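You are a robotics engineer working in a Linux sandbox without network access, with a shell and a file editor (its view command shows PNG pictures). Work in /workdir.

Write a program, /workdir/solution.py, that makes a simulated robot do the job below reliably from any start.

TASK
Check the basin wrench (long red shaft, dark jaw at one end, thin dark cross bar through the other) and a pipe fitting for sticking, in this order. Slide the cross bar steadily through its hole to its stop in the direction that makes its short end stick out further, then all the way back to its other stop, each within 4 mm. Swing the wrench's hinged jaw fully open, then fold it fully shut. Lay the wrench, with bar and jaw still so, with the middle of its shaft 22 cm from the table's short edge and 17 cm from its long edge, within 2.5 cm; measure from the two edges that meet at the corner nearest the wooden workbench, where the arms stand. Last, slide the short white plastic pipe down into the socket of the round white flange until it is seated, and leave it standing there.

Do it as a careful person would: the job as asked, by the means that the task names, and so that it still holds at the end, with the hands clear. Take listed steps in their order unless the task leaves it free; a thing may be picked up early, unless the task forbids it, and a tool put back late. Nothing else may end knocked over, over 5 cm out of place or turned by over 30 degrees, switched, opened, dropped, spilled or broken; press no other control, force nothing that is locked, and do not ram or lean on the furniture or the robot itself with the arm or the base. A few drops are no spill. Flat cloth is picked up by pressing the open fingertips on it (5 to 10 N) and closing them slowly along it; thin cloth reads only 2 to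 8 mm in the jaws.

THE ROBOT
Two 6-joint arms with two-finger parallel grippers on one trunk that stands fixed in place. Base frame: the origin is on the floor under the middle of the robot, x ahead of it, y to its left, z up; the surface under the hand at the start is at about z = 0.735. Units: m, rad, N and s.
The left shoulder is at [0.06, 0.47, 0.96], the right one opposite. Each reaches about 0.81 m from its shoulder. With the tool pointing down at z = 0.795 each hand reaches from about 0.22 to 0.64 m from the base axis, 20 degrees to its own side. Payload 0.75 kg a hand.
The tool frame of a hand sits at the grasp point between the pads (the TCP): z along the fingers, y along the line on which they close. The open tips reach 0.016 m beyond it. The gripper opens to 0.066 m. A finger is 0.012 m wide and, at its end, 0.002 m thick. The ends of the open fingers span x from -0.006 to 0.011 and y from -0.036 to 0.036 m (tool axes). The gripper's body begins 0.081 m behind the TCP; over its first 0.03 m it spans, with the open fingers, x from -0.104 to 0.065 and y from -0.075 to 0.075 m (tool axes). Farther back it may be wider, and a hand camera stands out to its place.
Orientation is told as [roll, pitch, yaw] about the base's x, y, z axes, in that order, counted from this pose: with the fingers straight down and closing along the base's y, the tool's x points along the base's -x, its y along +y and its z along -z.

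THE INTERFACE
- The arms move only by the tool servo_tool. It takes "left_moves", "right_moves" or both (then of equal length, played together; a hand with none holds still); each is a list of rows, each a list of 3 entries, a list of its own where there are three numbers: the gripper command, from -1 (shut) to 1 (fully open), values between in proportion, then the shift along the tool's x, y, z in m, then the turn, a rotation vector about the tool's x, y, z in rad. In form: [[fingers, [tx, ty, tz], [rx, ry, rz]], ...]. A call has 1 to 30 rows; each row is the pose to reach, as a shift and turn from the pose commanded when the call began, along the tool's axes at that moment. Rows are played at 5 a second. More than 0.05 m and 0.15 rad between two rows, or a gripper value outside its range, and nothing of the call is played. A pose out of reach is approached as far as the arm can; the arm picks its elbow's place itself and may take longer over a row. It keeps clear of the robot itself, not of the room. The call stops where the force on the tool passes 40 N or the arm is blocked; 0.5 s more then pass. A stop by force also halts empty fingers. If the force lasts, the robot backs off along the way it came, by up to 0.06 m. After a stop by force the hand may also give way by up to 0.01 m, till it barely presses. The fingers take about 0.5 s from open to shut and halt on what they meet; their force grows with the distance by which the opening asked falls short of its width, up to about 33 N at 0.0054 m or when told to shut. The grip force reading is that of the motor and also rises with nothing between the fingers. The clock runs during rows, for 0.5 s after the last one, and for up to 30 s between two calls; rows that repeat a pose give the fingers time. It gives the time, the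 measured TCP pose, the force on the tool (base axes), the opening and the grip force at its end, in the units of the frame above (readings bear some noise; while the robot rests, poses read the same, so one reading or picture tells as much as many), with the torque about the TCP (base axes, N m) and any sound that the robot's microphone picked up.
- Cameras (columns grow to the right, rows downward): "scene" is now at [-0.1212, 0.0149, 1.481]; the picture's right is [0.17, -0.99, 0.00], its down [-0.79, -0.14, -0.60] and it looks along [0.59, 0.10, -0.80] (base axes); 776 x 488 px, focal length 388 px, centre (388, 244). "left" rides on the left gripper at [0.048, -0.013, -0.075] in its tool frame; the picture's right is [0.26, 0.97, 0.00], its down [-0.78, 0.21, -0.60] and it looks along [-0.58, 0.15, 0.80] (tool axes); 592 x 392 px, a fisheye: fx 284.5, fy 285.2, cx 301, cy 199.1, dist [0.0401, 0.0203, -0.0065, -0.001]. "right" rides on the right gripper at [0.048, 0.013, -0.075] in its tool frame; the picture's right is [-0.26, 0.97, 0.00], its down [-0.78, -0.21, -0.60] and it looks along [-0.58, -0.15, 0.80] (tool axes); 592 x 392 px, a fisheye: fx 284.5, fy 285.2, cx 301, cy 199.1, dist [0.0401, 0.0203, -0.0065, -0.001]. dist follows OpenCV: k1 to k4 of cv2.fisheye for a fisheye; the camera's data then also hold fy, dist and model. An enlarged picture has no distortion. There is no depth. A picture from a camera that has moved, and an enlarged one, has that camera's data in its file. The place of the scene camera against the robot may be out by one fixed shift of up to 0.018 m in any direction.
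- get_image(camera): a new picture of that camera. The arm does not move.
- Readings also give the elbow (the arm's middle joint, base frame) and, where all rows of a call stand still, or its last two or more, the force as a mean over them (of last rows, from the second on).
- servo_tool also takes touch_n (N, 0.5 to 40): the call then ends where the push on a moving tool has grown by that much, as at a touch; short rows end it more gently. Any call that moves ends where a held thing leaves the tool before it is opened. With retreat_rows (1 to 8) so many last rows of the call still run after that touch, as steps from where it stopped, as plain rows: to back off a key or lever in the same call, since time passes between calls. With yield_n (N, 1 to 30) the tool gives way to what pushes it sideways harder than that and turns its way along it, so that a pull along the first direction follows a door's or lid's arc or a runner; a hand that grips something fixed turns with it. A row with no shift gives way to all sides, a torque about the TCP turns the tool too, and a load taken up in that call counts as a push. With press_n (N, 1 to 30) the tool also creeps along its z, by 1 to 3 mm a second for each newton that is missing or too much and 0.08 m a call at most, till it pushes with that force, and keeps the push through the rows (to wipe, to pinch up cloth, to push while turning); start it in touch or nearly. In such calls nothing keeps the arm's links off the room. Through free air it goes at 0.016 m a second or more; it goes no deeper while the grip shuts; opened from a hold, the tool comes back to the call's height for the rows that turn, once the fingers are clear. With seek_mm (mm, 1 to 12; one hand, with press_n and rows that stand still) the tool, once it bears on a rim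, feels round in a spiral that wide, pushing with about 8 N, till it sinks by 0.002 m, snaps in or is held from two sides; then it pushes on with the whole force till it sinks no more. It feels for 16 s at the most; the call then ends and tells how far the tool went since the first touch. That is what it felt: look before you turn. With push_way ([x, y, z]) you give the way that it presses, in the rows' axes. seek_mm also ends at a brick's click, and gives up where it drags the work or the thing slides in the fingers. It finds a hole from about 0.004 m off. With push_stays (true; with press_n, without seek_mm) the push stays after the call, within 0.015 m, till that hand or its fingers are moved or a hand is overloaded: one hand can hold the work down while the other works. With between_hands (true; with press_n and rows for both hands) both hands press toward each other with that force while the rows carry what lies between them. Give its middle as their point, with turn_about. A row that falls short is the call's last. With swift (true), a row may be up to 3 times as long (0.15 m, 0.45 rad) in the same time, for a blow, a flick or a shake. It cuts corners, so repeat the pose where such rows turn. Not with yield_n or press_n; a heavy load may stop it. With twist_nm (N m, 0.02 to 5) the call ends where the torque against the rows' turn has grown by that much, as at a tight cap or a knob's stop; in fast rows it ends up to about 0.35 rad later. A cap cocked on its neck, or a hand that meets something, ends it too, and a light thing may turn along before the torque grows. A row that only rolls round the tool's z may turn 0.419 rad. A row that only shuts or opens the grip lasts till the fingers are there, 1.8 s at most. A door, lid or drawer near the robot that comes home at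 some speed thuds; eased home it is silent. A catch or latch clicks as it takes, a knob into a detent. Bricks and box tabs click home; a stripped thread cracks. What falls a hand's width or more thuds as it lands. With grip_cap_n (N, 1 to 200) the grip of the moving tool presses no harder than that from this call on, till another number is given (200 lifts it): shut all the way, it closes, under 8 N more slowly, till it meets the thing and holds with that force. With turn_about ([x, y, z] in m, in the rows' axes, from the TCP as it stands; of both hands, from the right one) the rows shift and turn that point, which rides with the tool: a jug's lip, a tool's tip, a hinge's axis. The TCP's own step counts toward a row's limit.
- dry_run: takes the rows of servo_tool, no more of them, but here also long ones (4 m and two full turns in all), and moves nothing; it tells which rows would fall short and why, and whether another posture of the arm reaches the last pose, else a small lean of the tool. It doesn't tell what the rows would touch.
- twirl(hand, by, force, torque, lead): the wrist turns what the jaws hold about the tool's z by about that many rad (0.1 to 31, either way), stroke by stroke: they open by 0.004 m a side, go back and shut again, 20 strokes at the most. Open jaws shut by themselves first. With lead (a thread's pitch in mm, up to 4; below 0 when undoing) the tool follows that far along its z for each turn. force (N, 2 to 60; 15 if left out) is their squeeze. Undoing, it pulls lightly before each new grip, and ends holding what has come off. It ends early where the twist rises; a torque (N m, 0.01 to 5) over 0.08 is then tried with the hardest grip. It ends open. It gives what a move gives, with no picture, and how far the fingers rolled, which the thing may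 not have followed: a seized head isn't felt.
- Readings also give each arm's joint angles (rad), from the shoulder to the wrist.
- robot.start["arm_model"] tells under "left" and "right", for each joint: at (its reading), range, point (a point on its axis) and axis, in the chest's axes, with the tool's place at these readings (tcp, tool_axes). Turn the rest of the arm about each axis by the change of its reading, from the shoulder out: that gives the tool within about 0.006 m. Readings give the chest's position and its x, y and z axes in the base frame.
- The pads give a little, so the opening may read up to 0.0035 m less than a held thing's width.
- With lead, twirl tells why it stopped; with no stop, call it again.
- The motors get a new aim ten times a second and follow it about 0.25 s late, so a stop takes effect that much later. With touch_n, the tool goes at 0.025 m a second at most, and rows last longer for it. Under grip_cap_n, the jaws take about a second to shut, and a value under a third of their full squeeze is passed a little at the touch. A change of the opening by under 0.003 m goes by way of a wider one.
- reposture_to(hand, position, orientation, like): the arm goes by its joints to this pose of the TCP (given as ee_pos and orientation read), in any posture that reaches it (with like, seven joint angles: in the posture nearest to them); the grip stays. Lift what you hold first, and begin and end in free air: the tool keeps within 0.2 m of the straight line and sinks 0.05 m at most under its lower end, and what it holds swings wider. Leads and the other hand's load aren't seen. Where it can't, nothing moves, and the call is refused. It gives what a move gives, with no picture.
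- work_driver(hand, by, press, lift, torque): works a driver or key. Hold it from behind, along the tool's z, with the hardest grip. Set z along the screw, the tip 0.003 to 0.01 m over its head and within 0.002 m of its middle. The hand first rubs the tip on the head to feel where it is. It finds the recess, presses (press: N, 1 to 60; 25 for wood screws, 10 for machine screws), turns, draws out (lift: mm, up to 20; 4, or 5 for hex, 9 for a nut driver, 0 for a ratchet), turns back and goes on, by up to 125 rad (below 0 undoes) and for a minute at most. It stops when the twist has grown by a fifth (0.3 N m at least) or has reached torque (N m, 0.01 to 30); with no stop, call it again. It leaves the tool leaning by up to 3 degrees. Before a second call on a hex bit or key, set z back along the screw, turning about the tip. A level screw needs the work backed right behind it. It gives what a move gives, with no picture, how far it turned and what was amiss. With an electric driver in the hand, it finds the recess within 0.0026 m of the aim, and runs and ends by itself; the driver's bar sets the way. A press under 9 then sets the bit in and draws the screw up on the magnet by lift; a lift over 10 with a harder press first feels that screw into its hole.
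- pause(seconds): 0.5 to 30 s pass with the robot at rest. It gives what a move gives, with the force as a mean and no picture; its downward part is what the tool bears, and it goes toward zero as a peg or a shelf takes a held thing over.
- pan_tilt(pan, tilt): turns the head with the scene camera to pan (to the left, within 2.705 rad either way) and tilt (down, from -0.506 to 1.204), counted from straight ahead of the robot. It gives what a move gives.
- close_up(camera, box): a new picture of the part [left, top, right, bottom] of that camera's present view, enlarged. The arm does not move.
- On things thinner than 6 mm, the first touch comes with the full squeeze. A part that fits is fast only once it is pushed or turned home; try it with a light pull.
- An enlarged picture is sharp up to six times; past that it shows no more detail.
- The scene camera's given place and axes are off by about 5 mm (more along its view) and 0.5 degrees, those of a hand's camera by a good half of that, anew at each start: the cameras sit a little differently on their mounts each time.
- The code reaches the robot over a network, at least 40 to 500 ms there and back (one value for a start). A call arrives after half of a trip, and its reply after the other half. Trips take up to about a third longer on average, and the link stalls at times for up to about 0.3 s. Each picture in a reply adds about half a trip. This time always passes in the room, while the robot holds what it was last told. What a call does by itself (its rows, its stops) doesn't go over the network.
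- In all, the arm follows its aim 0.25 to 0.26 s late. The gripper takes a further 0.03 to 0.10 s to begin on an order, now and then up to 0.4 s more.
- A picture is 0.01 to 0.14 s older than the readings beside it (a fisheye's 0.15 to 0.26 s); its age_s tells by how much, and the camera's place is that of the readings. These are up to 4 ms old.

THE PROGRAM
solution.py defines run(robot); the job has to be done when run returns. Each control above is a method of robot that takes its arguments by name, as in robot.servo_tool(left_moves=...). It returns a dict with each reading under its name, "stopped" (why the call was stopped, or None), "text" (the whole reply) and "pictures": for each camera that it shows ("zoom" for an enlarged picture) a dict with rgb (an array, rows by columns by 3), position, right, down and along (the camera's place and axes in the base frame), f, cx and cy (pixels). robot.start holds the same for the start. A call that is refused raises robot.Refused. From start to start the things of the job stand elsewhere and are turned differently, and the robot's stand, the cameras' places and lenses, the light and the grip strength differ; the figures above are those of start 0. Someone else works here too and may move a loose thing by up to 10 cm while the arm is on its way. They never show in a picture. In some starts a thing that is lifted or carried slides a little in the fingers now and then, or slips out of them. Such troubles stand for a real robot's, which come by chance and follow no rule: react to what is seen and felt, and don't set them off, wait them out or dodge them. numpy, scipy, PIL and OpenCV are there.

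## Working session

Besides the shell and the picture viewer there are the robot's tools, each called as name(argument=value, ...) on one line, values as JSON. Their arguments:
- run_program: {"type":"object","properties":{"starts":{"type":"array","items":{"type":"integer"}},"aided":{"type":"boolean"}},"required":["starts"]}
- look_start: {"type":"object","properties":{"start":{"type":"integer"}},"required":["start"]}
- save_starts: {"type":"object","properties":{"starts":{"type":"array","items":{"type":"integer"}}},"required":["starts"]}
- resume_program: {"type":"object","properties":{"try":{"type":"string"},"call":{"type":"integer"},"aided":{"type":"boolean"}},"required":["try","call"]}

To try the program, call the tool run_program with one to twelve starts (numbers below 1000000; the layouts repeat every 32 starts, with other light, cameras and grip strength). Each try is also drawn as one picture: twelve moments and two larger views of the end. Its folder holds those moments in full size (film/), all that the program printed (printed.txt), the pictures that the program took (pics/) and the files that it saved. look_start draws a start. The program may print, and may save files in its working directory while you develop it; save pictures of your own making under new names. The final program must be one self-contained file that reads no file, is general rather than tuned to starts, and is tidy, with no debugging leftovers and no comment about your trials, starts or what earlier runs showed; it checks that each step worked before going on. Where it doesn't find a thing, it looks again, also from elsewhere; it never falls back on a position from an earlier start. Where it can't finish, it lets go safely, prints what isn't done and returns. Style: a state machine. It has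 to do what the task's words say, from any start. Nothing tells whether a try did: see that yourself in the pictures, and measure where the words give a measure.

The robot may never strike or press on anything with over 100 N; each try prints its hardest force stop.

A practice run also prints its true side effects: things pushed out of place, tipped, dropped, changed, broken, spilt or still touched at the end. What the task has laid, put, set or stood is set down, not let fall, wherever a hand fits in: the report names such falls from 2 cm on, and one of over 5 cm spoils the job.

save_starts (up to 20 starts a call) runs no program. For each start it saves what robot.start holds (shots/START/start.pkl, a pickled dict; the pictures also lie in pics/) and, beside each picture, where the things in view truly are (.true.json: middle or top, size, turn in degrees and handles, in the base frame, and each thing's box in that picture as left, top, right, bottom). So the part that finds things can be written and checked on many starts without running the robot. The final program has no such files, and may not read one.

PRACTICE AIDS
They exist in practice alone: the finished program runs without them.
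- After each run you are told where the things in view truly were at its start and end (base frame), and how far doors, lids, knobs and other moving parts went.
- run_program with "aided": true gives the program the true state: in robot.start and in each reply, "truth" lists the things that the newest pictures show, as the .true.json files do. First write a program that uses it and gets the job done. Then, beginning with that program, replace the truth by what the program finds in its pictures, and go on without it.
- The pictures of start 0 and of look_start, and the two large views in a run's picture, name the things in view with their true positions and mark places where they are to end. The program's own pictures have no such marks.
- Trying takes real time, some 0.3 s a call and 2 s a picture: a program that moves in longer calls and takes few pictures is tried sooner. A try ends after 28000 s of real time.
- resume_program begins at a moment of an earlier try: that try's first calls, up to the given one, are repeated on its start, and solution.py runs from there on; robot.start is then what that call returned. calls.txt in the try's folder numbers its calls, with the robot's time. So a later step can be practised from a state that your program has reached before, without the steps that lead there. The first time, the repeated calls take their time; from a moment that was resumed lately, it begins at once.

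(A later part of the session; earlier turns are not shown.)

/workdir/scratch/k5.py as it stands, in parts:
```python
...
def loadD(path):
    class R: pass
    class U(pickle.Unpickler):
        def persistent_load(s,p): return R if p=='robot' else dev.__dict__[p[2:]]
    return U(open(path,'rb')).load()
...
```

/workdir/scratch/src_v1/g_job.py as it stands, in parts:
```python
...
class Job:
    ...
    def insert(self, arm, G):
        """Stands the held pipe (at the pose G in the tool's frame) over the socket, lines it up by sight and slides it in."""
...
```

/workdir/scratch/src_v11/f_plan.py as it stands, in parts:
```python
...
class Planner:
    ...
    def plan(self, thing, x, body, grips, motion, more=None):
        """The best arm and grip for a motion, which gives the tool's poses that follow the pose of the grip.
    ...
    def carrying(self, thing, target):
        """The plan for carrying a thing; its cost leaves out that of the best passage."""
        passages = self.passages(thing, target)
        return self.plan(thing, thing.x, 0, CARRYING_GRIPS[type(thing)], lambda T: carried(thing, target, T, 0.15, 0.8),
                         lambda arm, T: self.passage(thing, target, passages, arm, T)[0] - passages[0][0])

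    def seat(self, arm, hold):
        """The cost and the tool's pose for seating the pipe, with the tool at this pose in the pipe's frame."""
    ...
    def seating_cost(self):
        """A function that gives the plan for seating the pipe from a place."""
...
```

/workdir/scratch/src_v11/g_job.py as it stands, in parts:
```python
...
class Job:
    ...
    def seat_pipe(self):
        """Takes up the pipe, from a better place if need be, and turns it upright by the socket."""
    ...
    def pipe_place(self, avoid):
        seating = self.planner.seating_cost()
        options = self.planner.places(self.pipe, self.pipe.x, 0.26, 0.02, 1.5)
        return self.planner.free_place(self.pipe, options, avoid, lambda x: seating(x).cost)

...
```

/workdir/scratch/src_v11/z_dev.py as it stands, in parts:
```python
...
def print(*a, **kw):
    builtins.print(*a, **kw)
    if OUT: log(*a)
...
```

```bash
cd /workdir && cp scratch/final_v11.py solution.py && cat scratch/k2.py | head -60; cat tools/dev.py | head -50; cat src/c_arm.py
```

```text
import sys; sys.path.insert(0,'tools'); sys.path.insert(0,'scratch')
import dev
from dev import *
from k1 import load
def picture(job,xs=(),mid=None,half=0.3):
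    b=job.bench; mid=b.goal[:2] if mid is None else mid
    rgb,_=b.whole.from_above(MAP_MIDDLE,MAP_CELLS,MAP_CELL,TABLE); im=rgb.copy()
    k=3; im=cv2.resize(im,None,fx=k,fy=k,interpolation=cv2.INTER_CUBIC)
    for (dist,top),col in zip(b.clutter,((255,255,0),(255,0,255))):
        m=cv2.resize((dist<0).astype(np.uint8),None,fx=k,fy=k,interpolation=cv2.INTER_NEAREST)
        cv2.drawContours(im,cv2.findContours(m,cv2.RETR_LIST,cv2.CHAIN_APPROX_NONE)[0],-1,col,1)
    def px(p): return (((p[:2]-MAP_MIDDLE)/MAP_CELL+MAP_CELLS+0.5)*k).round().astype(int).tolist()
    for (th,x),col in zip(xs,itertools.cycle([(0,255,0),(0,128,255),(255,0,0)])):
        for d in th.discs(x): cv2.circle(im,px(d),int(d[3]/MAP_CELL*k),col,1)
    c=px(mid); h=int(half/MAP_CELL*k)
    return im[max(0,c[1]-h):c[1]+h,max(0,c[0]-h):c[0]+h][::-1]
if __name__=='__main__':
    job=load(sys.argv[1]); c,b=job.planner.berth(job.flange_home)
    o=b.copy(); o[3]=np.radians(70); o[:2]=job.bench.goal[:2]
    save('scratch/o.png',picture(job,[(job.wrench,b),(job.wrench,o)]))
import sys, glob, json, os
for _f in sorted(glob.glob(os.environ.get('SRC','/workdir/src')+'/[a-z]_*.py')): exec(compile(''.join('\n' if l.endswith('# final\n') else l for l in open(_f)), _f, 'exec'))
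def save(path, im): cv2.imwrite(path, np.ascontiguousarray(np.clip(im,0,255).astype(np.uint8)[..., ::-1]) if im.ndim == 3 else im)
def grid(ims, cols, w=None):
    if w: ims = [cv2.resize(i, (w, int(i.shape[0]*w/i.shape[1])), interpolation=cv2.INTER_AREA) for i in ims]
    H = max(i.shape[0] for i in ims); W = max(i.shape[1] for i in ims); rows = (len(ims)+cols-1)//cols
    out = np.zeros((H*rows, W*cols, 3), np.uint8)
    for k, i in enumerate(ims):
        if i.ndim == 2: i = np.dstack([i]*3)
        out[k//cols*H:k//cols*H+i.shape[0], k%cols*W:k%cols*W+i.shape[1]] = i
    return out
def load_view(path):
    d = json.load(open(path[:-4]+'.json')); d['rgb'] = cv2.imread(path)[..., ::-1].copy(); return View(d)
def ortho(view, T, xr, yr, res):
    xs = np.arange(xr[0], xr[1], res); ys = np.arange(yr[1], yr[0], -res); A, B = np.meshgrid(xs, ys)
    uv = view.project(apply(T, np.dstack([A, B, 0*A]))).astype(np.float32)
    return cv2.remap(view.rgb, uv[..., 0], uv[..., 1], cv2.INTER_CUBIC)
def marks(view, fit, v=0, scale=1):
    im = cv2.resize(view.rgb, None, fx=scale, fy=scale, interpolation=cv2.INTER_CUBIC)
    for m, h in zip(fit.marks, fit.hit):
        if m[0] == v: cv2.circle(im, tuple(((m[1:3]+0.5)*scale*8-4).astype(int).tolist()), 8, (0, 255, 0) if h > 0.4 else (0, 80, 255), -1, cv2.LINE_AA, 3)
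    return im
def crop(im, uv, m=20, size=400):
    lo = uv.min(0)-m; hi = uv.max(0)+m; c = (lo+hi)/2; s = (hi-lo).max()
    M = np.array([[size/s, 0, size/2-c[0]*size/s], [0, size/s, size/2-c[1]*size/s]])
    return cv2.warpAffine(im, M, (size, size), flags=cv2.INTER_CUBIC)
def views_of(run, key='views'):
    D = pickle.load(open(f'/workdir/runs/{run}/log.pkl','rb')); out = []
    for d in D[key]:
        v = View.__new__(View); v.__dict__.update(d); v.white = whiteness(v.rgb); out.append(v)
    return out, D

_PICS = {}
def records(run, kind=None, name=None):
    """Kept records of a run, with their views loaded."""
    run = sorted(glob.glob(f'/workdir/runs/{run}*'))[0]
    out = []
    if run not in _PICS:
        _PICS[run] = [(p, json.load(open(p[:-4] + '.json'))) for p in sorted(glob.glob(run + '/pics/*zoom.png'))]
    for r in pickle.load(open(run + '/log.pkl', 'rb')):
        if (kind and r['kind'] != kind) or (name and r.get('name') != name): continue
        views = []
        for m in r['views']:
            v = View.__new__(View); v.__dict__.update(m); v.features = None; v.rgb = None
            for p, j in _PICS[run]:
                if abs(j['f'] - m['f']) < 0.2 and norm(np.array(j['position']) - m['told'][:3, 3]) < 0.0003 and norm(np.array(j['along']) - m['told'][:3, 2]) < 0.002:
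                    rgb = cv2.imread(p)[..., ::-1].copy()
                    if int(rgb.astype(np.int64).sum()) == m['sum']: v.rgb, v.path = rgb, p; break
            if v.rgb is None: continue
            if m['blind'] is not None: v.blind = np.unpackbits(m['blind'])[:v.rgb[..., 0].size].reshape(v.rgb.shape[:2]) > 0
# ---------------------------------------------------------------- the arms

JOINTS = [0, 1, 3, 4, 5, 6]
OPEN = 0.066
TIP = 0.016
FINGERTIPS = np.array([[0.004, -OPEN / 2, TIP], [0.004, OPEN / 2, TIP]])
WEDGE = np.array([(0.0086, 0, TIP), (-0.0012, 0, TIP), (0.0086, 0.0014, TIP), (0.0133, 0.002, -0.008),
                  (0.0133, 0.0124, -0.008), (-0.0093, 0.002, -0.008), (-0.0093, 0.0124, -0.008)])
KNUCKLE = np.array([(x, y, -0.04) for x in (-0.019, 0.019) for y in (0.004, 0.03)])
FINGERS = [[((WEDGE + Y * OPEN / 2) * [1, side, 1], DARK, 0.0005) for side in (-1, 1)]]
HAND_BODY = np.array([(x, y, z) for x in (-0.104, -0.02, 0.065) for y in (-0.075, 0, 0.075) for z in (-0.081, -0.125)]
                     + [(x, y, -0.23) for x in (-0.05, 0.05) for y in (-0.05, 0.05)])
HAND_OUTLINE = np.vstack([HAND_BODY] + [np.linspace((0.012, 0.038, TIP), (0.03, 0.075, -0.081), 12) * [x, y, 1]
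                                        for x in (-1, 1) for y in (-1, 1)])
STAND_FRONT, STAND_TOP = 0.17, 0.835
TALL_CLUTTER = 0.07
SHOULDER_STRENGTH, COMPLIANCE = 17.2, 0.003
TRUST = np.array([0.6, 0.6, 0.6, 0.3, 0.3, 0.3])


class Chain:
    """The kinematics of one arm."""

    def __init__(self, model, chest):
        self.at = np.array(model['at'])[JOINTS]
        self.range = np.array(model['range'])[JOINTS]
        self.points = apply(chest, np.array(model['point'])[JOINTS])
        self.axes = unit(np.array(model['axis'])[JOINTS]) @ chest[:3, :3].T
        self.tool = chest @ frame(nearest_rotation(np.array(model['tool_axes']).T), model['tcp'])
        T, J, points = self.forward(np.zeros(6))
        self.home = T, points, J[3:].T

    def forward(self, q):
        """The tool's pose, the Jacobian and the joints' places."""
        T = np.eye(4)
        points, axes = np.empty((2, 6, 3))
        for j, (a, p, d) in enumerate(zip(self.axes, self.points, q - self.at)):
            points[j], axes[j] = T[:3, :3] @ p + T[:3, 3], T[:3, :3] @ a
            R = turn(a * d)
            T = T @ frame(R, p - R @ p)
        T = T @ self.tool
        return T, np.vstack([np.cross(axes, T[:3, 3] - points).T, axes.T]), points

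    def pose(self, q):
        return self.forward(q)[0]

    def posture(self, T):
        """The joint angles that reach T with the elbow up and the wrist bent forward, or None."""
        home, points, axes = self.home
        shoulder, out = points[1], np.cross(axes[1], Z)
        upper, fore = points[2] - shoulder, points[4] - points[2]
        wrist = apply(T @ inv(home), points[4]) - shoulder
        a, b, c = norm(upper), norm(fore), norm(wrist)
        if not abs(a - b) < c < a + b:
            return None
        lean = np.arctan2(norm(wrist[:2]), wrist[2])
        q1 = np.arctan2(np.cross(out, wrist) @ axes[0], out @ wrist)
        q2 = lean - np.arccos((a * a + c * c - b * b) / (2 * a * c)) - np.arctan2(upper @ out, upper[2])
        q3 = lean + np.arccos((b * b + c * c - a * a) / (2 * b * c)) - np.arctan2(fore @ out, fore[2]) - q2
        basis = np.array([axes[3], axes[4], np.cross(axes[3], axes[4])])
        M = basis @ (turn(axes[0] * q1) @ turn(axes[1] * (q2 + q3))).T @ T[:3, :3] @ home[:3, :3].T @ basis.T
        q4, q5 = np.arctan2(M[1, 0], -M[2, 0]), np.arctan2(np.hypot(M[1, 0], M[2, 0]), M[0, 0])
        q6 = np.arctan2(M[0, 1], M[0, 2]) * np.sign(axes[3] @ axes[5])
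        return np.array([q1, q2, q3, q4, q5, q6])

    def margin(self, q):
        return np.minimum(q - self.range[:, 0], self.range[:, 1] - q).min()


class Arm:
    """One arm. Poses are true ones: the joints' zero errors are taken out, and their friction is aimed past."""

    def __init__(self, robot, side):
        self.robot, self.side = robot, side
        start = robot.start
        chest = frame(nearest_rotation(np.array(start['chest axes']).T), start['chest position'])
        self.chain = Chain(start['arm_model'][side], chest)
        self.shoulder = self.chain.points[1]
        self.base, self.zero = np.eye(4), np.zeros(6)
        self.fingers, self.weight, self.strength = 1.0, 0.0, SHOULDER_STRENGTH
        self.read(start)
        self.mount = self.told_mount = inv(self.chain.pose(self.q)) @ View(start['pictures'][side]).told
        self.blind = None
        self.aim = self.q + self.lags(self.q).mean(0)

    def read(self, reply):
        side = self.side
        R = Rotation.from_euler('xyz', reply[side + '_orientation']).as_matrix() @ DOWN
        self.q = self.joints_at(frame(R, reply[side + '_ee_pos']), np.array(reply[side + '_joint angles'])[JOINTS])
        self.width = reply[side + '_grip_width']
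        self.bearing = reply[side + '_force'][2]
        self.stopped = reply.get('stopped') or ('it fell short' if 'out of reach' in reply.get('text', '') else None)

    def joints_at(self, T, near):
        A, J, _ = self.chain.forward(near)
        weight = np.array([5.0, 5, 5, 1, 1, 1])
        J = J * weight[:, None]
        return near + np.linalg.solve(J.T @ J + 0.003 * np.eye(6), J.T @ (gap(A, T) * weight))

    @property
    def pose(self):
        return self.base @ self.chain.pose(self.q + self.zero)

    def azimuth(self, point):
        return np.arctan2(point[1] - self.shoulder[1], point[0] - self.shoulder[0])

    def lags(self, q):
        """How far the aim must lie from each joint to move it down, and to move it up its range."""
        T, J, points = self.chain.forward(q)
        reach = 0.5 * (norm((points[4] - points[1])[:2]) + norm((T[:3, 3] - points[1])[:2]))
        return np.array([[-0.003, -0.010 - 0.06 * reach, -0.0115, -0.0015, -0.003, -0.0015],
                         [0.003, 0.002, 0.001, 0.0015, 0.003, 0.0015]]) + np.outer([0.008, COMPLIANCE], J[2] * self.weight)

    def give(self, force):
        """How far the tool must be sent beyond what it touches to press down with this force."""
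        return force * COMPLIANCE * (self.chain.forward(self.q)[1][2] ** 2).sum()

    def play(self, aims, fingers=None):
        """Sends joint aims as rows."""
        fingers = self.fingers if fingers is None else float(fingers)
        for k in range(0, len(aims), 30):
            back = inv(self.chain.pose(self.aim))
            steps = [back @ self.chain.pose(a) for a in aims[k:k + 30]]
            rows = [[fingers, D[:3, 3].tolist(), rotvec(D[:3, :3]).tolist()] for D in steps]
            self.read(self.robot.servo_tool(**{self.side + '_moves': rows}))
            self.fingers, self.aim = fingers, aims[k + len(rows) - 1]
            if self.stopped:
                self.aim = self.q.copy()
                raise Trouble('the %s arm was stopped: %s' % (self.side, self.stopped))

    def run_joints(self, path, free=True):
        """Runs through true joint angles. In free air, where the arm ends tells where its aim lies."""
        aim, aims = self.aim, []
        held, way = self.q.copy(), np.zeros(6)
        for q in np.array(path) - self.zero:
            low, high = self.lags(q)
            moves = np.abs(q - held) > 0.001
            way = np.where(moves, np.sign(q - held), way)
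            held = np.where(moves, q, held)
            target = np.where(moves, q + np.where(way > 0, high, low), aim)
            g = gap(self.chain.pose(aim), self.chain.pose(target))
            n = int(max(1, np.ceil(norm(g[:3]) / 0.045), np.ceil(norm(g[3:]) / 0.135)))
            aims += list(np.linspace(aim, target, n + 1)[1:])
            aim = target
        before = self.q, self.aim  # dev
        self.play(aims + [aim])
        keep('move', [], side=self.side, q0=before[0], aim0=before[1], aims=np.array(aims), path=np.array(path) - self.zero, q=self.q, way=way, free=free, width=self.width)  # dev
        if free:
            low, high = self.lags(self.q)
            self.aim = self.aim + (way != 0) * TRUST * (self.q + np.where(way > 0, high, low) - self.aim)

    def relax(self):
        """Stops pushing on or holding up whatever the hand is at."""
        self.weight = 0.0
        self.play(list(np.linspace(self.aim, self.q + self.lags(self.q).mean(0), 3)[1:]))

    def room(self, T):
        """How far the hand keeps from the robot's stand and the arm's own foot."""
        points = apply(T, HAND_OUTLINE)
        stand = np.maximum(points[:, 0] - STAND_FRONT, points[:, 2] - STAND_TOP)
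        return min(stand.min(), norm((points - self.shoulder)[:, :2]).min() - 0.14)

    def strain(self, q):
        """Grows as a posture nears a joint's end, a straight elbow or wrist, or the stand; infinite where it is no good."""
        slack = np.array([(self.chain.margin(q - self.zero) - 0.03) / 0.25, (q[2] - 0.8) / 0.55,
                          (q[4] - 0.2) / 0.35, (self.room(self.chain.pose(q)) - 0.005) / 0.02])
        return np.inf if slack.min() < 0 else (np.maximum(0, 1 - slack) ** 2).sum()

    def joint_path(self, poses, start=None):
        """True joint angles for poses in a row, or None if the arm cannot run through them. A joint may fall a little short at its end."""
        path, back, last = [], inv(self.base), start
        for T in poses:
            q = self.chain.posture(back @ T)
            if q is None:
                return None
            near = self.zero if last is None else last
            q = near + wrap(q - near)
            if self.chain.margin(q - self.zero) < -0.06 or (last is not None and np.abs(q - last).max() > 2.0):
                return None
            last = np.clip(q - self.zero, *(self.chain.range + [0.01, -0.01]).T) + self.zero
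            path.append(last)
        return path

    def cost(self, poses):
        """How awkward it is to run through these poses; infinite if it cannot be done."""
        path = self.joint_path(poses)
        return np.inf if path is None else max(map(self.strain, path))

    def moment(self, q, weight):
        """The torque that the arm and its load put on the shoulder."""
        T, _, points = self.chain.forward(q)
        return norm((np.array([points[2], points[4], T[:3, 3]]) - points[1])[:, :2]) @ [12, 18, 4.5 + weight]

    def can_carry(self, poses, weight):
        """Whether the shoulder is strong enough to rise wherever these poses ask it to."""
        path = self.joint_path(poses)
        return path is not None and all(b[1] >= a[1] or self.moment(a, weight) < self.strength for a, b in zip(path, path[1:]))

    def travel(self, T, height, load=np.zeros((0, 3)), headroom=lambda points: 0):
        """Goes to T by turning the joints evenly. On the way the shoulder lifts the fingers and their load (points in the
        tool's frame) to a height above the table, or to the headroom where that is more, and the hand's body over the tall things."""
        def clearance(q):
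            pose = self.base @ self.chain.pose(q)
            tips, body, whole = (apply(pose, np.vstack(parts)) - Z * TABLE for parts in ([FINGERTIPS, load], [HAND_BODY], [HAND_OUTLINE, load]))
            return np.array([tips[:, 2].min(), body[:, 2].min(), (whole[:, 2] - headroom(whole)).min(), self.room(self.chain.pose(q))])

        goal = self.joint_path([T])
        if goal is None:
            raise Trouble('a pose is out of the %s arm\'s reach' % self.side)
        start, end = self.q + self.zero, goal[0]
        distance = max(norm(gap(self.pose, T)[:3]) / 0.033, norm(end - start) / 0.13)
        n = int(distance * (1.5 if len(load) else 1)) + 3
        ease = (1 - np.cos(np.linspace(0, np.pi, n + 1)[1:])) / 4 + np.linspace(0, 0.5, n + 1)[1:]
        path = start + np.outer(ease, end - start)
        first, last = clearance(start), clearance(end)
        for i, q in enumerate(path[:-1], 1):
            least = np.min([[height, max(height, TALL_CLUTTER + 0.005), 0, 0.035], first + 0.025 * i, last + 0.025 * (n - i)], 0)
            while (clearance(q) < least).any() and q[1] > -0.8:
                q[1] -= 0.005
        self.run_joints(path)

    def follow(self, poses, free=True):
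        path = self.joint_path(poses, self.q + self.zero)
        if path is None:
            raise Trouble('a pose is out of the %s arm\'s reach' % self.side)
        self.run_joints(path, free)

    def go(self, T, step=0.015, free=True):
        self.follow(between(self.pose, T, step, step * 4 + 0.02), free)

    def grip(self, opening):
        """Sets the fingers; 0 shuts them hard."""
        self.play([self.aim] * 4, np.clip(2 * opening / OPEN - 1, -1, 1))

    def look(self, box=(60, 0, 540, 330)):
        view = View(self.robot.close_up(camera=self.side, box=list(box))['pictures']['zoom'])
        view.joints = self.joints_at(view.told @ inv(self.told_mount), self.q)
        self.place(view)
        view.blind = self.blind if self.fingers > 0.9 else self.finger_mask(view)
        return view

    def place(self, view):
        view.pose = self.base @ self.chain.pose(view.joints + self.zero) @ self.mount

    def finger_mask(self, view):
        mask = np.zeros(view.rgb.shape[:2], np.uint8)
        for side in (-1, 1):
            corners = apply(view.pose @ inv(self.mount), (np.vstack([WEDGE, KNUCKLE]) + Y * self.width / 2) * [1, side, 1])
            cv2.fillConvexPoly(mask, cv2.convexHull(view.project(corners).astype(np.int32)), 1)
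        dark = view.rgb.mean(2) < 0.35 * view.white.mean()
        return cv2.dilate(cv2.dilate(mask, np.ones((13, 13))) * dark, np.ones((7, 7))) > 0

    def viewpoint(self, target, distance, yaw=0.0, pitch=0.0, roll=0.0):
        """A good pose to look at a target from, near the one asked for, or None. The yaw counts from straight out."""
        options = []
        for lean, short in itertools.product((0, -0.15, 0.15, -0.3, -0.45), (0, 0.05, 0.1)):
            out = turn(Z * self.azimuth(target))
            R = out @ turn(Y * lean) @ turn(Z * yaw) @ turn(Y * pitch) @ turn(X * roll) @ DOWN
            sight = self.mount[:3, 3] + self.mount[:3, :3] @ unit([0, -0.35, 1]) * distance
            T = frame(R, target - out @ X * short - R @ sight)
            if apply(T, np.vstack([FINGERTIPS, HAND_BODY]))[:, 2].min() > TABLE + 0.085:
                options.append((self.cost([T]) + 0.5 * abs(lean) + 3 * short, T))
        cost, T = min(options, key=first_of, default=(np.inf, None))
        return T if np.isfinite(cost) else None

    def calibrate(self, views):
        """Finds the joints' zero errors and the camera's seat from points that the views share. Tells whether it could."""
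        grey = np.array([cv2.cvtColor(v.rgb, cv2.COLOR_RGB2GRAY) for v in views])
        dark = cv2.morphologyEx((grey.max(0) < 75).astype(np.uint8), cv2.MORPH_OPEN, np.ones((3, 3)))
        patches = cv2.connectedComponents(cv2.dilate(dark, np.ones((13, 13))))[1]
        self.blind = np.isin(patches, patches[-1]) & (patches > 0)
        sift, equalise = cv2.SIFT_create(1500, contrastThreshold=0.008), cv2.createCLAHE(3, (6, 6))
        found = [sift.detectAndCompute(equalise.apply(g), (~self.blind).astype(np.uint8)) for g in grey]
        pairs = []
        for i, j in itertools.combinations(range(len(views)), 2):
            a, b = shared_points(found[i], found[j], views[i])
            pairs += [(i, j, *u, *v) for u, v in zip(views[i].local_ray(a), views[j].local_ray(b))]
        if len(pairs) < 200:
            return False
        pairs = np.array(pairs)
        first, second = pairs[:, :2].T.astype(int)
        tips = self.seen_fingertips(views)
        spread = np.array([0.001, 0.003, 0.01, 0.1, 0.1, 0.2, 0.004, 0.004, 0.004, 0.005, 0.005, 0.005])

        def misses(x):
            mount = nudged(self.told_mount, x[6:])
            T = np.array([self.chain.pose(v.joints + x[:6]) @ mount for v in views])
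            a = np.einsum('nij,nj->ni', T[first, :3, :3], pairs[:, 2:5])
            b = np.einsum('nij,nj->ni', T[second, :3, :3], pairs[:, 5:8])
            stride = T[second, :3, 3] - T[first, :3, 3]
            na, nb = np.cross(stride, a), np.cross(stride, b)
            pixels = (na * b).sum(1) / np.hypot(norm(na), norm(nb)) * views[0].f
            pixels = np.sign(pixels) * softness * np.sqrt(np.log1p((pixels / softness) ** 2))
            seat = [] if tips is None else (apply(mount, tips) - FINGERTIPS).ravel() / 0.0003
            return np.r_[pixels, seat, 2 * x / spread]

        x = np.zeros(12)
        for softness in (20, 4, 1):
            fit = least_squares(misses, x, x_scale=spread)
            x = fit.x
        log('calibrated', self.side, len(views), len(pairs), tips is not None, np.degrees(x[:6]).round(2), (x[6:9] * 1000).round(1), np.degrees(x[9:]).round(2), np.median(np.abs(fit.fun)).round(2))  # dev
        if tips is None or np.median(np.abs(fit.fun)) > 0.5:
            return False
        self.base, self.zero, self.mount = np.eye(4), x[:6], nudged(self.told_mount, x[6:])
        for view in views:
            view.blind = self.blind
            self.place(view)
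        return True

    def seen_fingertips(self, views):
        """The open fingertips in the camera's frame, from each pixel's brightest moment; None if they are unclear."""
        view = copy.copy(views[0])
        view.rgb = np.max([v.rgb for v in views], 0)
        view.pose, view.features = self.told_mount, None
        view.blind = np.min([norm(view.pixels() - uv) for uv in view.project(FINGERTIPS)], 0) > view.f / 6

        def poses(x):
            return [frame(turn(Z * x[3]), x[:3])]

        fit = Fit([view], FINGERS, poses, np.zeros(4), [0.005, 0.005, 0.005, 0.007], (0.012, 0.006, 0.003, 0.001))
        return view.local(apply(poses(fit.x)[0], FINGERTIPS)) if fit.support() > 0.7 else None


def shared_points(first, second, view):
    """The pixels of two pictures that show the same points."""
    none = np.zeros((2, 0, 2))
    if min(len(first[0]), len(second[0])) < 15:
        return none
    good = [a for a, b in cv2.BFMatcher().knnMatch(first[1], second[1], k=2) if a.distance < 0.75 * b.distance]
    if len(good) < 15:
        return none
    a = np.array([first[0][m.queryIdx].pt for m in good])
    b = np.array([second[0][m.trainIdx].pt for m in good])
    K = np.array([[view.f, 0, view.centre[0]], [0, view.f, view.centre[1]], [0, 0, 1]])
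    ok = cv2.findEssentialMat(a, b, K, cv2.RANSAC, 0.999, 0.8)[1]
    if ok is None or ok.sum() < 12:
        return none
    keep = np.flatnonzero(ok)[::max(1, int(ok.sum()) // 80)]
    return a[keep], b[keep]
```

```bash
cd /workdir && cat src/a_geo.py | sed -n 1,80p; cat src/d_things.py | sed -n 1,350p
```

```text
import collections
import copy
import itertools
import time  # dev

import cv2
import numpy as np
from scipy.optimize import least_squares
from scipy.spatial.transform import Rotation

X, Y, Z = np.eye(3)
DOWN = np.diag([-1.0, 1.0, -1.0])
TABLE = 0.735


class Trouble(Exception):
    """A step did not go as it should."""


# ---------------------------------------------------------------- geometry

def first_of(row):
    return row[0]


def norm(v):
    return np.linalg.norm(v, axis=-1)


def unit(v):
    v = np.asarray(v, float)
    return v / (norm(v)[..., None] + 1e-12)


def turn(rotvec):
    return cv2.Rodrigues(np.array(rotvec, float))[0]


def rotvec(R):
    return Rotation.from_matrix(R).as_rotvec()


def nearest_rotation(M):
    u, _, vt = np.linalg.svd(M)
    return u @ vt


def frame(R=np.eye(3), p=(0, 0, 0)):
    T = np.eye(4)
    T[:3, :3], T[:3, 3] = R, p
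    return T


def flat_frame(x, y, z, yaw):
    return frame(turn(Z * yaw), (x, y, z))


def yaw_of(T):
    return np.arctan2(T[1, 0], T[0, 0])


def wrap(angle):
    return (angle + np.pi) % (2 * np.pi) - np.pi


def apply(T, points):
    return np.asarray(points, float) @ T[:3, :3].T + T[:3, 3]


def inv(T):
    return frame(T[:3, :3].T, -T[:3, :3].T @ T[:3, 3])


def shifted(T, d):
    return frame(T[:3, :3], T[:3, 3] + d)


def nudged(T, x):
    """T shifted by x[:3] and turned about its own origin by x[3:], both in the outer axes."""
    return frame(turn(x[3:6]) @ T[:3, :3], T[:3, 3] + x[:3])
# ---------------------------------------------------------------- the things

class Chart:
    """A view as seen from above, to try a thing at all places of a square at once."""

    def __init__(self, view, thing, middle, radius):
        self.view, self.thing, self.middle = view, thing, np.array(middle[:2])
        self.n, self.pad = int(radius / thing.cell), int(thing.size / thing.cell) + 4
        self.layers, self.answers = {}, {}

    def layer(self, level):
        if level not in self.layers:
            rgb, shown = self.view.from_above(self.middle, self.n + self.pad, self.thing.cell, TABLE + 0.008 * level + 0.001)
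            features = edge_features(rgb)
            slopes = [cv2.Sobel(features, cv2.CV_32F, dx, 1 - dx) / 8 for dx in (1, 0)]
            self.layers[level] = shown, *slopes, self.thing.paint(cv2.blur(rgb, (3, 3)), self.view.white)
        return self.layers[level]

    def answer(self, level, kind, way):
        """Where there is an edge of this kind that faces this way; with no kind, where the colour suits."""
        if (level, kind, way) not in self.answers:
            shown, gx, gy, value = self.layer(level)
            if kind is not None:
                gx, gy = gx[..., kind], gy[..., kind]
                slope = gx ** 2 + gy ** 2 + 1e-6
                facing = -(gx * np.cos(way * np.pi / 12) + gy * np.sin(way * np.pi / 12)) / np.sqrt(slope)
                value = (facing if kind == PALE else np.maximum(facing, 0)) ** 10 * slope / (1 + slope)
            self.answers[level, kind, way] = np.dstack([value * shown, shown]).astype(np.float32)
        return self.answers[level, kind, way]

    def tally(self, points, kinds=None, angles=0.0):
        """The mean answer at these points, for each shift of them; it fades where too few of them are in view."""
        size = 2 * self.n + 1
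        cells = np.clip(np.round((points[:, :2] - self.middle) / self.thing.cell).astype(int) + self.pad, 0, 2 * self.pad)
        levels = np.round((points[:, 2] - TABLE) / 0.008).astype(int)
        ways = np.round(angles * 12 / np.pi).astype(int) % 24
        total = np.zeros((size, size, 2), np.float32)
        for r, c, *key in np.broadcast(cells[:, 1], cells[:, 0], levels, kinds, ways):
            total += self.answer(*key)[r:r + size, c:c + size]
        return total[..., 0] / np.maximum(total[..., 1], max(0.55 * total[self.n, self.n, 1], 0.2 * len(points)))


class Thing:
    """A thing that lies flat; x holds its x, y, z and yaw, and whatever else of it can move."""

    cell = 0.002
    reaches = (0.006, 0.003, 0.002, 0.001)
    period = 2 * np.pi
    weight = 0.0

    def __init__(self):
        self.x = np.array(self.rest, float)
        self.placed = False
        self.misses = []

    def poses(self, x):
        return [flat_frame(*x[:4])] * len(self.bodies)

    @property
    def pose(self):
        return flat_frame(*self.x[:4])

    def paint(self, rgb, white):
        """How well colours suit the thing, from 0 to 1."""
        L = np.log(rgb + 6.0) - np.log(white + 6.0)
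        return np.clip((L.mean(-1) + 1.5) / 0.5, 0, 1) * np.clip((0.55 - np.ptp(L, axis=-1)) / 0.2, 0, 1)

    def likeness(self, chart, poses):
        """How much each place of a chart looks like the thing, from 0 to 1."""
        view = chart.view
        samples = outline(view, self.bodies, poses)
        samples = samples[::1 + len(samples) // 130]
        points = placed(samples, poses)
        along = view.hit(view.project(placed(samples, poses, 0.001)), points[:, 2]) - points
        edges = chart.tally(points, samples[:, 7].astype(int), np.arctan2(along[:, 0], -along[:, 1]))
        return edges * chart.tally(apply(poses[0], self.core)) ** 2

    def search(self, view, middle, radius, swing=np.pi, count=4, allowed=None):
        """Rough places within a square where a picture looks like the thing, the best first, each with its likeness."""
        chart = Chart(view, self, middle, radius)
        step = 1.6 * self.cell / self.size
        n = int(min(swing, self.period / 2) / step + 0.5)
        yaws = self.x[3] + np.arange(-n, n + 1) * step
        s = np.arange(-chart.n, chart.n + 1) * self.cell
        places = np.dstack(np.meshgrid(middle[0] + s, middle[1] + s))
        best, turns = np.zeros((2, len(s), len(s)))
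        for yaw in yaws:
            score = self.likeness(chart, self.poses(np.r_[middle[:2], self.x[2], yaw, self.x[4:]]))
            turns[score > best] = yaw
            best = np.maximum(best, score)
        if allowed is not None:
            best *= allowed(places, turns)
        found = []
        for _ in range(count):
            r, c = np.unravel_index(best.argmax(), best.shape)
            found.append((best[r, c], np.r_[places[r, c], self.x[2], turns[r, c], self.x[4:]]))
            cv2.circle(best, (int(c), int(r)), 2 if radius < 0.05 else 6, 0, -1)
        return found

    def fit(self, views, guess, reaches=None):
        return Fit(views, self.bodies, self.poses, guess, self.spread, reaches or self.reaches)

    def merit(self, view, fit):
        return fit.support()

    def sightings(self, views, *square, **options):
        """Fits to the views from the places that a search of the first one gives, the best first, each with its score."""
        found = [(likeness, self.fit(views, x)) for likeness, x in self.search(views[0], *square, **options) if likeness > 0.02]
        return sorted(((likeness * self.merit(views[0], fit), fit) for likeness, fit in found), key=first_of, reverse=True)

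    def adopt(self, views, fit):
        self.x = fit.x

    def track(self, views):
        """Looks for the thing near its last place. Tells whether it is there."""
        keep('track', views, name=self.name, x=self.x, radius=0.025)  # dev
        found = self.sightings(views, self.x, 0.025, 0.25) + self.sightings(views, self.x, 0.005, 0.03, count=1)
        fits = [(self.merit(views[0], fit), fit) for score, fit in found if score > 0.45 * self.least_score]
        merit, fit = max(fits, key=first_of, default=(0, None))
        log('   track', self.name, [(round(float(score), 2), round(float(fit.support()), 2), ((fit.x - self.x)[:4] * 1000).round().tolist()) for score, fit in sorted(found, key=lambda f: -f[1].support())[:1]])  # dev
        if merit > self.least_support:
            self.adopt(views, fit)
        return merit > self.least_support

    def in_depth(self, views, radius):
        """Its place, with the height, as views from several sides have it; None if they don't show it."""
        fits = []
        for height in (0, -0.005, 0.005):
            trial = copy.copy(self)
            trial.x = np.r_[self.x[:2], self.x[2] + height, self.x[3:]]
            fits += [Fit(views, self.bodies, self.poses, fit.x, np.r_[self.spread[:2], 0.005, self.spread[3:]], self.reaches)
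                     for _, fit in trial.sightings(views, trial.x, radius, 0.12, count=2)[:1]]
        best = max(fits, key=Fit.support, default=None)
        log('   depth', [(round(float(f.support()), 2), round((f.x[2] - self.x[2]) * 1000, 1)) for f in fits])  # dev
        return best.x if best and best.support() > self.least_support else None

    def lost_in_glare(self, view):
        points = apply(self.pose, self.core)
        return view.glare(view.project(points[view.shows(points)])).sum() > 0.8 * len(points)

    def missed(self):
        self.misses.append(self.x)
        self.placed = not self.refuted(self.x)

    def refuted(self, x):
        """Whether a hand has twice failed to find it there."""
        return sum(norm(x[:2] - miss[:2]) < 0.02 for miss in self.misses) > 1

    def discs(self, x=None, top=True):
        """The room that it takes, as rows of x, y, the height of its top or bottom, and a radius."""
        poses = self.poses(self.x if x is None else x)
        return np.vstack([np.c_[apply(T, d[:, :3])[:, :2], TABLE + d[:, 2] * top, d[:, 3]] for T, d in zip(poses, self.room)])


def spots(a, b, height, radius, n=1):
    return np.c_[np.linspace(a, b, n), np.full(n, height), np.full(n, radius)]


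SLIDE, ANGLE = 4, 5
SHAFT_RADIUS = 0.0088
BAR_TRAVEL = 0.030
BAR_LINE = np.array([[-0.1210, -0.0218], [-0.1231, -0.0064], [-0.1238, 0.0166], [-0.1248, 0.0346],
                     [-0.1277, 0.0546], [-0.1341, 0.0766], [-0.1432, 0.1002]])
CAP_LENGTH = 0.0047
JAW_TRAVEL = np.radians(60)
JAW_PIVOT = np.array([0.1408, 0.0039, 0.001])


def wrench_bodies():
    line = np.c_[BAR_LINE, np.full(len(BAR_LINE), -0.001)]
    shaft = [(rod([-0.14, 0, -0.001], [0.126, 0, 0.001], SHAFT_RADIUS), RED, 0.003),
             (prism([(0.125, -0.0082), (0.1396, -0.0082), (0.1396, 0.0082), (0.125, 0.0082)], -0.01, 0.012), DARK, 0.0015)]
    bar = [(rod(a, b, 0.0043, 16), DARK, 0.002) for a, b in zip(line, line[1:])]
    bar.append((rod(line[0], line[0] + CAP_LENGTH * unit(line[0] - line[1]), 0.0063, 24), DARK, 0.001))
    back = [(0.0008, 0.0122), (0.0109, 0.0082), (0.0121, -0.0307), (0.0026, -0.0399), (0.0002, -0.029)]
    hook = [(0.0026, -0.0399), (-0.0131, -0.0352), (-0.0142, -0.0196), (0.0002, -0.018)]
    jaw = [(prism(part, -0.0087, 0.0087), DARK, 0.0015) for part in (back, hook)]
    return [shaft, bar, jaw]


class Wrench(Thing):
    """Origin in the shaft's middle, x toward the jaw, y toward the bar's long end; the bar slides and the jaw turns."""

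    name = 'basin wrench'
    size = 0.19
    cell = 0.003
    weight = 5.0
    rest = (0, 0, TABLE + 0.009, 0, 0.01, 0)
    spread = (0.01, 0.01, 0, 0.04, 0.01, 0.1)
    bodies = wrench_bodies()
    head = [bodies[0], [], bodies[2] + [(ring([0.0005, -0.0009, 0.0122], Z, 0.0039, 24), BRIGHT, 0.0007, Z)]]
    core = np.linspace([-0.13, 0, 0], [0.12, 0, 0], 26)
    room = [spots((-0.133, 0), (0.135, 0), 0.02, 0.01, 24),
            np.vstack([spots(a, b, 0.014, 0.006, 3)[:2] for a, b in zip(BAR_LINE, BAR_LINE[1:])] + [spots(BAR_LINE[-1], 0, 0.014, 0.006)]),
            spots((0.002, 0.002), (-0.001, -0.026), 0.02, 0.014, 3)]
    least_score, least_support = 0.26, 0.4
    seen = None

    def merit(self, view, fit):
        """The shaft alone fits anywhere along itself, so the bar or the jaw must fit too."""
        return min(fit.support(), max(fit.support(1), fit.support(2)) - 0.04)

    def refined(self, views, fit):
        """The best fit with the bar and the jaw tried all along their ways. The shadow under the bar's cap passes for the cap,
        so a fit one cap further out wins if it is nearly as good."""
        for body, j, travel, low in ((1, SLIDE, BAR_TRAVEL, -0.25), (2, ANGLE, JAW_TRAVEL, -0.12)):
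            if fit.support(body) > 0:
                starts = [np.where(np.arange(6) == j, value, fit.x) for value in np.linspace(0, travel, 5)]
                fit = max([fit] + [self.fit(views, x) for x in starts], key=lambda f: f.support() * (low < f.x[j] / travel < 1.12))
        further = self.fit(views, fit.x + CAP_LENGTH * (np.arange(6) == SLIDE), (0.0015, 0.001))
        return further if further.support() > fit.support() - 0.045 or fit.x[SLIDE] < -CAP_LENGTH / 2 else fit

    def head_fit(self, views, x):
        """A fit to the head alone, whose bright rivet pins the hinge. In the whole, an error of length passes for a turn of the jaw."""
        starts = [np.r_[apply(flat_frame(*x[:4]), X * along), x[3:5], x[5] + along * swing]
                  for along in np.arange(-2, 3) * 0.002 for swing in (-30, 30)]
        return max((Fit(views, self.head, self.poses, start, (0.004, 0.004, 0, 0.01, 0, 0.1), FINE_REACHES[1:]) for start in starts),
                   key=lambda fit: fit.support(2))

    def adopt(self, views, fit):
        """A part that is not seen well stays as it was."""
        fit = self.refined(views, fit)
        head = self.head_fit(views, fit.x) if fit.support(2) > 0 else fit
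        cap = apply(self.poses(fit.x)[1], [*BAR_LINE[0], 0])
        self.seen = {SLIDE: fit.support(1) > 0.5 and fit.doubt[SLIDE] < 0.001 and any(view.shows(cap) for view in views),
                     ANGLE: head.support(2) > 0.55 and head.doubt[ANGLE] < 0.02}
        log('   parts', [round(float(fit.support(b)), 2) for b in range(3)], (fit.doubt * 1000).round(1), 'slide', round(fit.x[4] * 1000, 1), 'jaw', round(np.degrees(fit.x[5]), 1), round(np.degrees(head.x[5]), 1), round(float(head.support(2)), 2))  # dev
        self.x = np.where([self.seen.get(j, True) for j in range(6)], np.r_[fit.x[:ANGLE], head.x[ANGLE]], self.x)

    def poses(self, x):
        T = flat_frame(*x[:4])
        return [T, T @ frame(p=-Y * x[4]), T @ frame(turn(Z * x[5]), JAW_PIVOT)]

    def paint(self, rgb, white):
        L = np.log(rgb + 6.0) - np.log(white + 6.0)
        return np.clip((L[..., 0] - L[..., 1] - 0.15) / 0.25, 0, 1)


PIPE_LENGTH, PIPE_RADIUS = 0.110, 0.01065
PIPE_RIMS = (PIPE_RADIUS, PALE), (0.0079, DARK)
PIPE_SKIN = np.vstack([ring(X * x * PIPE_LENGTH, X, PIPE_RADIUS, 12) for x in np.linspace(-0.5, 0.5, 9)])


class Pipe(Thing):
    """Origin in its middle, x along it."""

    name = 'white pipe'
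    size = 0.09
    period = np.pi
    rest = (0, 0, TABLE + PIPE_RADIUS, 0)
    spread = (0.01, 0.01, 0, 0.08)
    bodies = [[(rod(-X * PIPE_LENGTH / 2, X * PIPE_LENGTH / 2, PIPE_RADIUS), PALE, 0.002)]
              + [(ring(way * PIPE_LENGTH / 2, X, radius), kind, 0.0015, way) for way in (X, -X) for radius, kind in PIPE_RIMS]]
    core = np.array([(x, y, 0) for x in np.linspace(-0.04, 0.04, 7) for y in (-0.007, 0, 0.007)])
    room = [spots((-0.046, 0), (0.046, 0), 2 * PIPE_RADIUS, 0.012, 9)]
    least_score, least_support = 0.19, 0.62
    halo = np.array([(x, y, 0) for x in np.linspace(-0.05, 0.05, 6) for y in (-0.03, -0.02, 0.02, 0.03)])
    beyond = np.array([(x, y, 0) for x in (0.068, 0.075, 0.082) for y in (-0.012, -0.006, 0, 0.006, 0.012)])

    def likeness(self, chart, poses):
        """Its shading runs along it, and stops at its ends."""
        grain, *ends = (chart.tally(apply(poses[0], points), PALE, yaw_of(poses[0]) + np.pi / 2)
                        for points in (self.core, self.beyond, -self.beyond))
        return super().likeness(chart, poses) * chart.tally(apply(poses[0], self.halo)) * grain * (1 - 0.8 * ends[0]) * (1 - 0.8 * ends[1])

    def fit(self, views, guess):
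        """The best fit from places across it, for its shadow may pass for a part of it, and then along it, for its ends are faint."""
        def best(guess, shifts, reaches):
            starts = [np.r_[apply(flat_frame(*guess), shift), guess[3]] for shift in shifts]
            return max((Thing.fit(self, views, x, reaches) for x in starts), key=lambda fit: self.merit(views[0], fit))

        across = best(guess, np.outer([0, -0.011, 0.011], Y), self.reaches)
        return best(across.x, np.outer([0, -1, 1, -2, 2, -3, 3, -4, 4], X * 0.003), self.reaches[2:])

    def merit(self, view, fit):
        """Its shading runs smoothly round it, unless a hand's shadow lies on it; another thing within the outline makes a step."""
        if view.joints is not None:
            return fit.support()
        T, s = flat_frame(*fit.x), np.linspace(-0.8, 0.8, 17)
        across = unit(np.cross(T[:3, 0], view.eye - T[:3, 3])) * PIPE_RADIUS
        points = apply(T, np.outer(np.linspace(-0.045, 0.045, 13), X))[:, None] + np.outer(s, across)
        uv, whole = view.project(points).astype(np.float32), view.shows(points).all(1)
        if whole.sum() < 3:
            return 0.0
        light = cv2.remap(view.features[..., BRIGHT], uv[..., 0], uv[..., 1], cv2.INTER_LINEAR)[whole]
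        roughness = np.median(np.polyfit(s, light.T, 3, full=True)[1]) / len(s)
        return fit.support() / (1 + (roughness / 1.8) ** 2)


PLATE_RADIUS, PLATE_TOP = 0.045, 0.006
BOSS_RADIUS, BOSS_TOP, BORE_RADIUS = 0.0164, 0.032, 0.0116


class Flange(Thing):
    """Origin under its middle."""

    name = 'flange'
    size = 0.05
    period = 0.0
    rest = (0, 0, TABLE, 0)
    spread = (0.01, 0.01, 0, 0)
    bodies = [[(ring(Z * PLATE_TOP, Z, PLATE_RADIUS, 48), PALE, 0.003, Z)],
              [(rod(Z * PLATE_TOP, Z * BOSS_TOP, BOSS_RADIUS), PALE, 0.002),
               (ring(Z * BOSS_TOP, Z, BOSS_RADIUS), PALE, 0.002, Z),
               (ring(Z * BOSS_TOP, Z, BORE_RADIUS), PALE, 0.001, Z)]]
    core = ring(Z * PLATE_TOP, Z, 0.036, 16)
    room = [spots((0, 0), 0, PLATE_TOP, PLATE_RADIUS), spots((0, 0), 0, BOSS_TOP, BOSS_RADIUS)]
    least_score, least_support = 0.3, 0.55


STANDING = Flange.bodies + [[(rod(Z * BOSS_TOP, Z * (PLATE_TOP + PIPE_LENGTH), PIPE_RADIUS), PALE, 0.004)]
                            + [(ring(Z * (PLATE_TOP + PIPE_LENGTH), Z, radius), kind, 0.001, Z) for radius, kind in PIPE_RIMS]]
STANDING_SPREAD = (0.01, 0.01, 0.005, 0.015, 0.015)


def standing_poses(x):
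    """The flange at x[:2], and the pipe in it, x[2] above its seat and leaning by x[3:]."""
    T = flat_frame(x[0], x[1], TABLE, 0)
    return [T, T, T @ frame(turn([x[3], x[4], 0]), Z * x[2])]


TABLE_HALF = np.array([0.61, 0.30])
TABLE_CORNERS = np.array([[1, 1], [-1, 1], [-1, -1], [1, -1]])


class Table(Thing):
    """Origin in the middle of its top, x along its long edges."""

    name = 'table'
    size = 0.7
    cell = 0.014
    period = np.pi
    reaches = (0.04, 0.02, 0.01, 0.005)
    rest = (0, 0, TABLE, 0)
    spread = (0.03, 0.03, 0, 0.05)
    bodies = [[(np.vstack([ring([*(c * (TABLE_HALF - 0.055)), z], Z, r) for c in TABLE_CORNERS
                           for z, r in ((0, 0.045), (-0.003, 0.052), (-0.01, 0.055))]), BRIGHT, 0.008)]]
    core = np.array([(x, y, 0) for x in np.linspace(-0.56, 0.56, 9) for y in np.linspace(-0.26, 0.26, 5)])

    def paint(self, rgb, white):
        """Anything but the brownish floor may be the table or lie on it."""
        L = np.log(rgb + 6.0) - np.log(white + 6.0)
        return 1 - np.clip((L[..., 0] - L[..., 2] - 0.15) / 0.1, 0, 1) * (L.mean(-1) > -1.2)

    def inside(self, points):
        """How far points lie within its edges."""
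        local = (np.asarray(points)[..., :2] - self.x[:2]) @ self.pose[:2, :2]
        return (TABLE_HALF - np.abs(local)).min(-1)
```

```bash
cd /workdir && cat > scratch/n1.py <<'EOF'
import sys; sys.path.insert(0,'tools'); sys.path.insert(0,'scratch')
from k5 import *
files=sorted(glob.glob('runs/05[4578]_*/ck_*seat_pipe.pkl')+glob.glob('runs/063_*/ck_*seat_pipe.pkl'))
for f in files:
    D=loadD(f); job=D['job']; p=job.planner; pipe=job.pipe; p.tried=[]
    t=time.process_time(); plan=p.seating_cost()(pipe.x); t1=time.process_time()-t
    real=p.seat(plan.arm,plan.hold)[0] if plan.arm else np.inf
    s='%-48s cost %5.2f seat %5.2f %s t %.1f'%(f[5:],plan.cost,real,plan.arm.side if plan.arm else None,t1)
    if plan.cost>2:
        t=time.process_time(); c,pl=job.pipe_place(np.zeros((0,4))); t1=time.process_time()-t
        s+=' | place %.2f t %.0f'%(c,t1)
        if pl is not None: s+=' carry %.2f then %.2f'%(p.carrying(pipe,pl).cost,p.seating_cost()(pl).cost)
    print(s,flush=True)
EOF
time python3 scratch/n1.py | tee scratch/n1_v11.txt
```

```text
054_start200/ck_131_seat_pipe.pkl                cost  0.57 seat  0.15 right t 0.1
054_start207/ck_144_seat_pipe.pkl                cost  0.50 seat  0.14 right t 0.3
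054_start212/ck_144_seat_pipe.pkl                cost  0.51 seat  0.14 right t 0.2
054_start213/ck_173_seat_pipe.pkl                cost  0.52 seat  0.19 right t 0.2
054_start214/ck_148_seat_pipe.pkl                cost  2.95 seat  1.07 right t 0.1 | place 2.28 t 22 carry 1.63 then 0.50
054_start215/ck_143_seat_pipe.pkl                cost  1.66 seat  0.44 right t 0.3
054_start216/ck_140_seat_pipe.pkl                cost  1.42 seat  0.12 right t 0.2
054_start217/ck_126_seat_pipe.pkl                cost  0.97 seat  0.43 right t 0.3
054_start218/ck_166_seat_pipe.pkl                cost  0.62 seat  0.29 right t 0.2
054_start219/ck_131_seat_pipe.pkl                cost  1.82 seat  0.14 right t 0.2
054_start220/ck_158_seat_pipe.pkl                cost  1.56 seat  0.13 left t 0.3
054_start221/ck_161_seat_pipe.pkl                cost  0.50 seat  0.17 right t 0.2
054_start221/ck_183_seat_pipe.pkl                cost  0.50 seat  0.17 right t 0.2
055_start222/ck_180_seat_pipe.pkl                cost  0.86 seat  0.49 right t 0.3
055_start223/ck_160_seat_pipe.pkl                cost  1.30 seat  0.27 left t 0.2
055_start224/ck_152_seat_pipe.pkl                cost  0.44 seat  0.11 left t 0.1
055_start225/ck_144_seat_pipe.pkl                cost  0.54 seat  0.13 left t 0.2
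055_start226/ck_144_seat_pipe.pkl                cost  0.76 seat  0.33 right t 0.2
055_start227/ck_180_seat_pipe.pkl                cost  0.66 seat  0.15 right t 0.1
055_start228/ck_128_seat_pipe.pkl                cost  1.16 seat  0.15 left t 0.2
055_start229/ck_148_seat_pipe.pkl                cost  0.75 seat  0.33 right t 0.3
055_start230/ck_126_seat_pipe.pkl                cost  1.77 seat  0.25 right t 0.2
055_start231/ck_147_seat_pipe.pkl                cost  0.63 seat  0.30 right t 0.1
055_start232/ck_144_seat_pipe.pkl                cost  0.57 seat  0.14 right t 0.1
055_start252/ck_135_seat_pipe.pkl                cost  1.58 seat  0.13 left t 0.2
057_start241/ck_282_seat_pipe.pkl                cost  0.84 seat  0.13 right t 0.3
058_start256/ck_162_seat_pipe.pkl                cost  0.48 seat  0.12 left t 0.2
058_start257/ck_172_seat_pipe.pkl                cost  0.48 seat  0.11 left t 0.2
058_start258/ck_193_seat_pipe.pkl                cost  0.85 seat  0.41 right t 0.2
058_start259/ck_165_seat_pipe.pkl                cost  1.15 seat  0.55 right t 0.3
058_start261/ck_111_seat_pipe.pkl                cost  2.74 seat  2.19 right t 0.2 | place 1.45 t 22 carry 0.53 then 0.78
058_start261/ck_129_seat_pipe.pkl                cost  0.78 seat  0.30 right t 0.3
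058_start273/ck_177_seat_pipe.pkl                cost  0.93 seat  0.13 left t 0.3
058_start276/ck_155_seat_pipe.pkl                cost  0.50 seat  0.13 right t 0.2
058_start276/ck_164_seat_pipe.pkl                cost  0.50 seat  0.13 right t 0.2
058_start276/ck_175_seat_pipe.pkl                cost  0.65 seat  0.32 left t 0.2
058_start276/ck_194_seat_pipe.pkl                cost  0.68 seat  0.32 left t 0.2
058_start276/ck_205_seat_pipe.pkl                cost  0.65 seat  0.32 left t 0.2
058_start276/ck_220_seat_pipe.pkl                cost  0.65 seat  0.32 left t 0.2
058_start276/ck_235_seat_pipe.pkl                cost  0.68 seat  0.32 left t 0.2
058_start276/ck_245_seat_pipe.pkl                cost  0.68 seat  0.32 left t 0.2
058_start277/ck_170_seat_pipe.pkl                cost  0.54 seat  0.10 left t 0.1
058_start278/ck_147_seat_pipe.pkl                cost  4.13 seat  1.02 right t 0.1 | place 4.83 t 18 carry 3.47 then 1.06
058_start280/ck_170_seat_pipe.pkl                cost  1.75 seat  0.52 right t 0.2
058_start283/ck_143_seat_pipe.pkl                cost  1.81 seat  0.15 right t 0.2
058_start287/ck_127_seat_pipe.pkl                cost  1.25 seat  0.25 left t 0.2
063_start357/ck_113_seat_pipe.pkl                cost  2.90 seat 20.33 right t 0.2 | place 1.51 t 24 carry 0.53 then 0.88
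063_start357/ck_127_seat_pipe.pkl                cost  4.93 seat 14.07 right t 0.1 | place 13.40 t 40 carry 12.29 then 0.87
063_start357/ck_170_seat_pipe.pkl                cost  4.06 seat  0.88 right t 0.1 | place 13.24 t 39 carry 12.30 then 0.78
063_start389/ck_111_seat_pipe.pkl                cost  5.25 seat  0.35 right t 0.3 | place 1.58 t 25 carry 0.53 then 0.97
063_start389/ck_130_seat_pipe.pkl                cost  0.96 seat  0.41 right t 0.4
real	3m27.061s
user	3m25.536s
sys	0m1.435s
```

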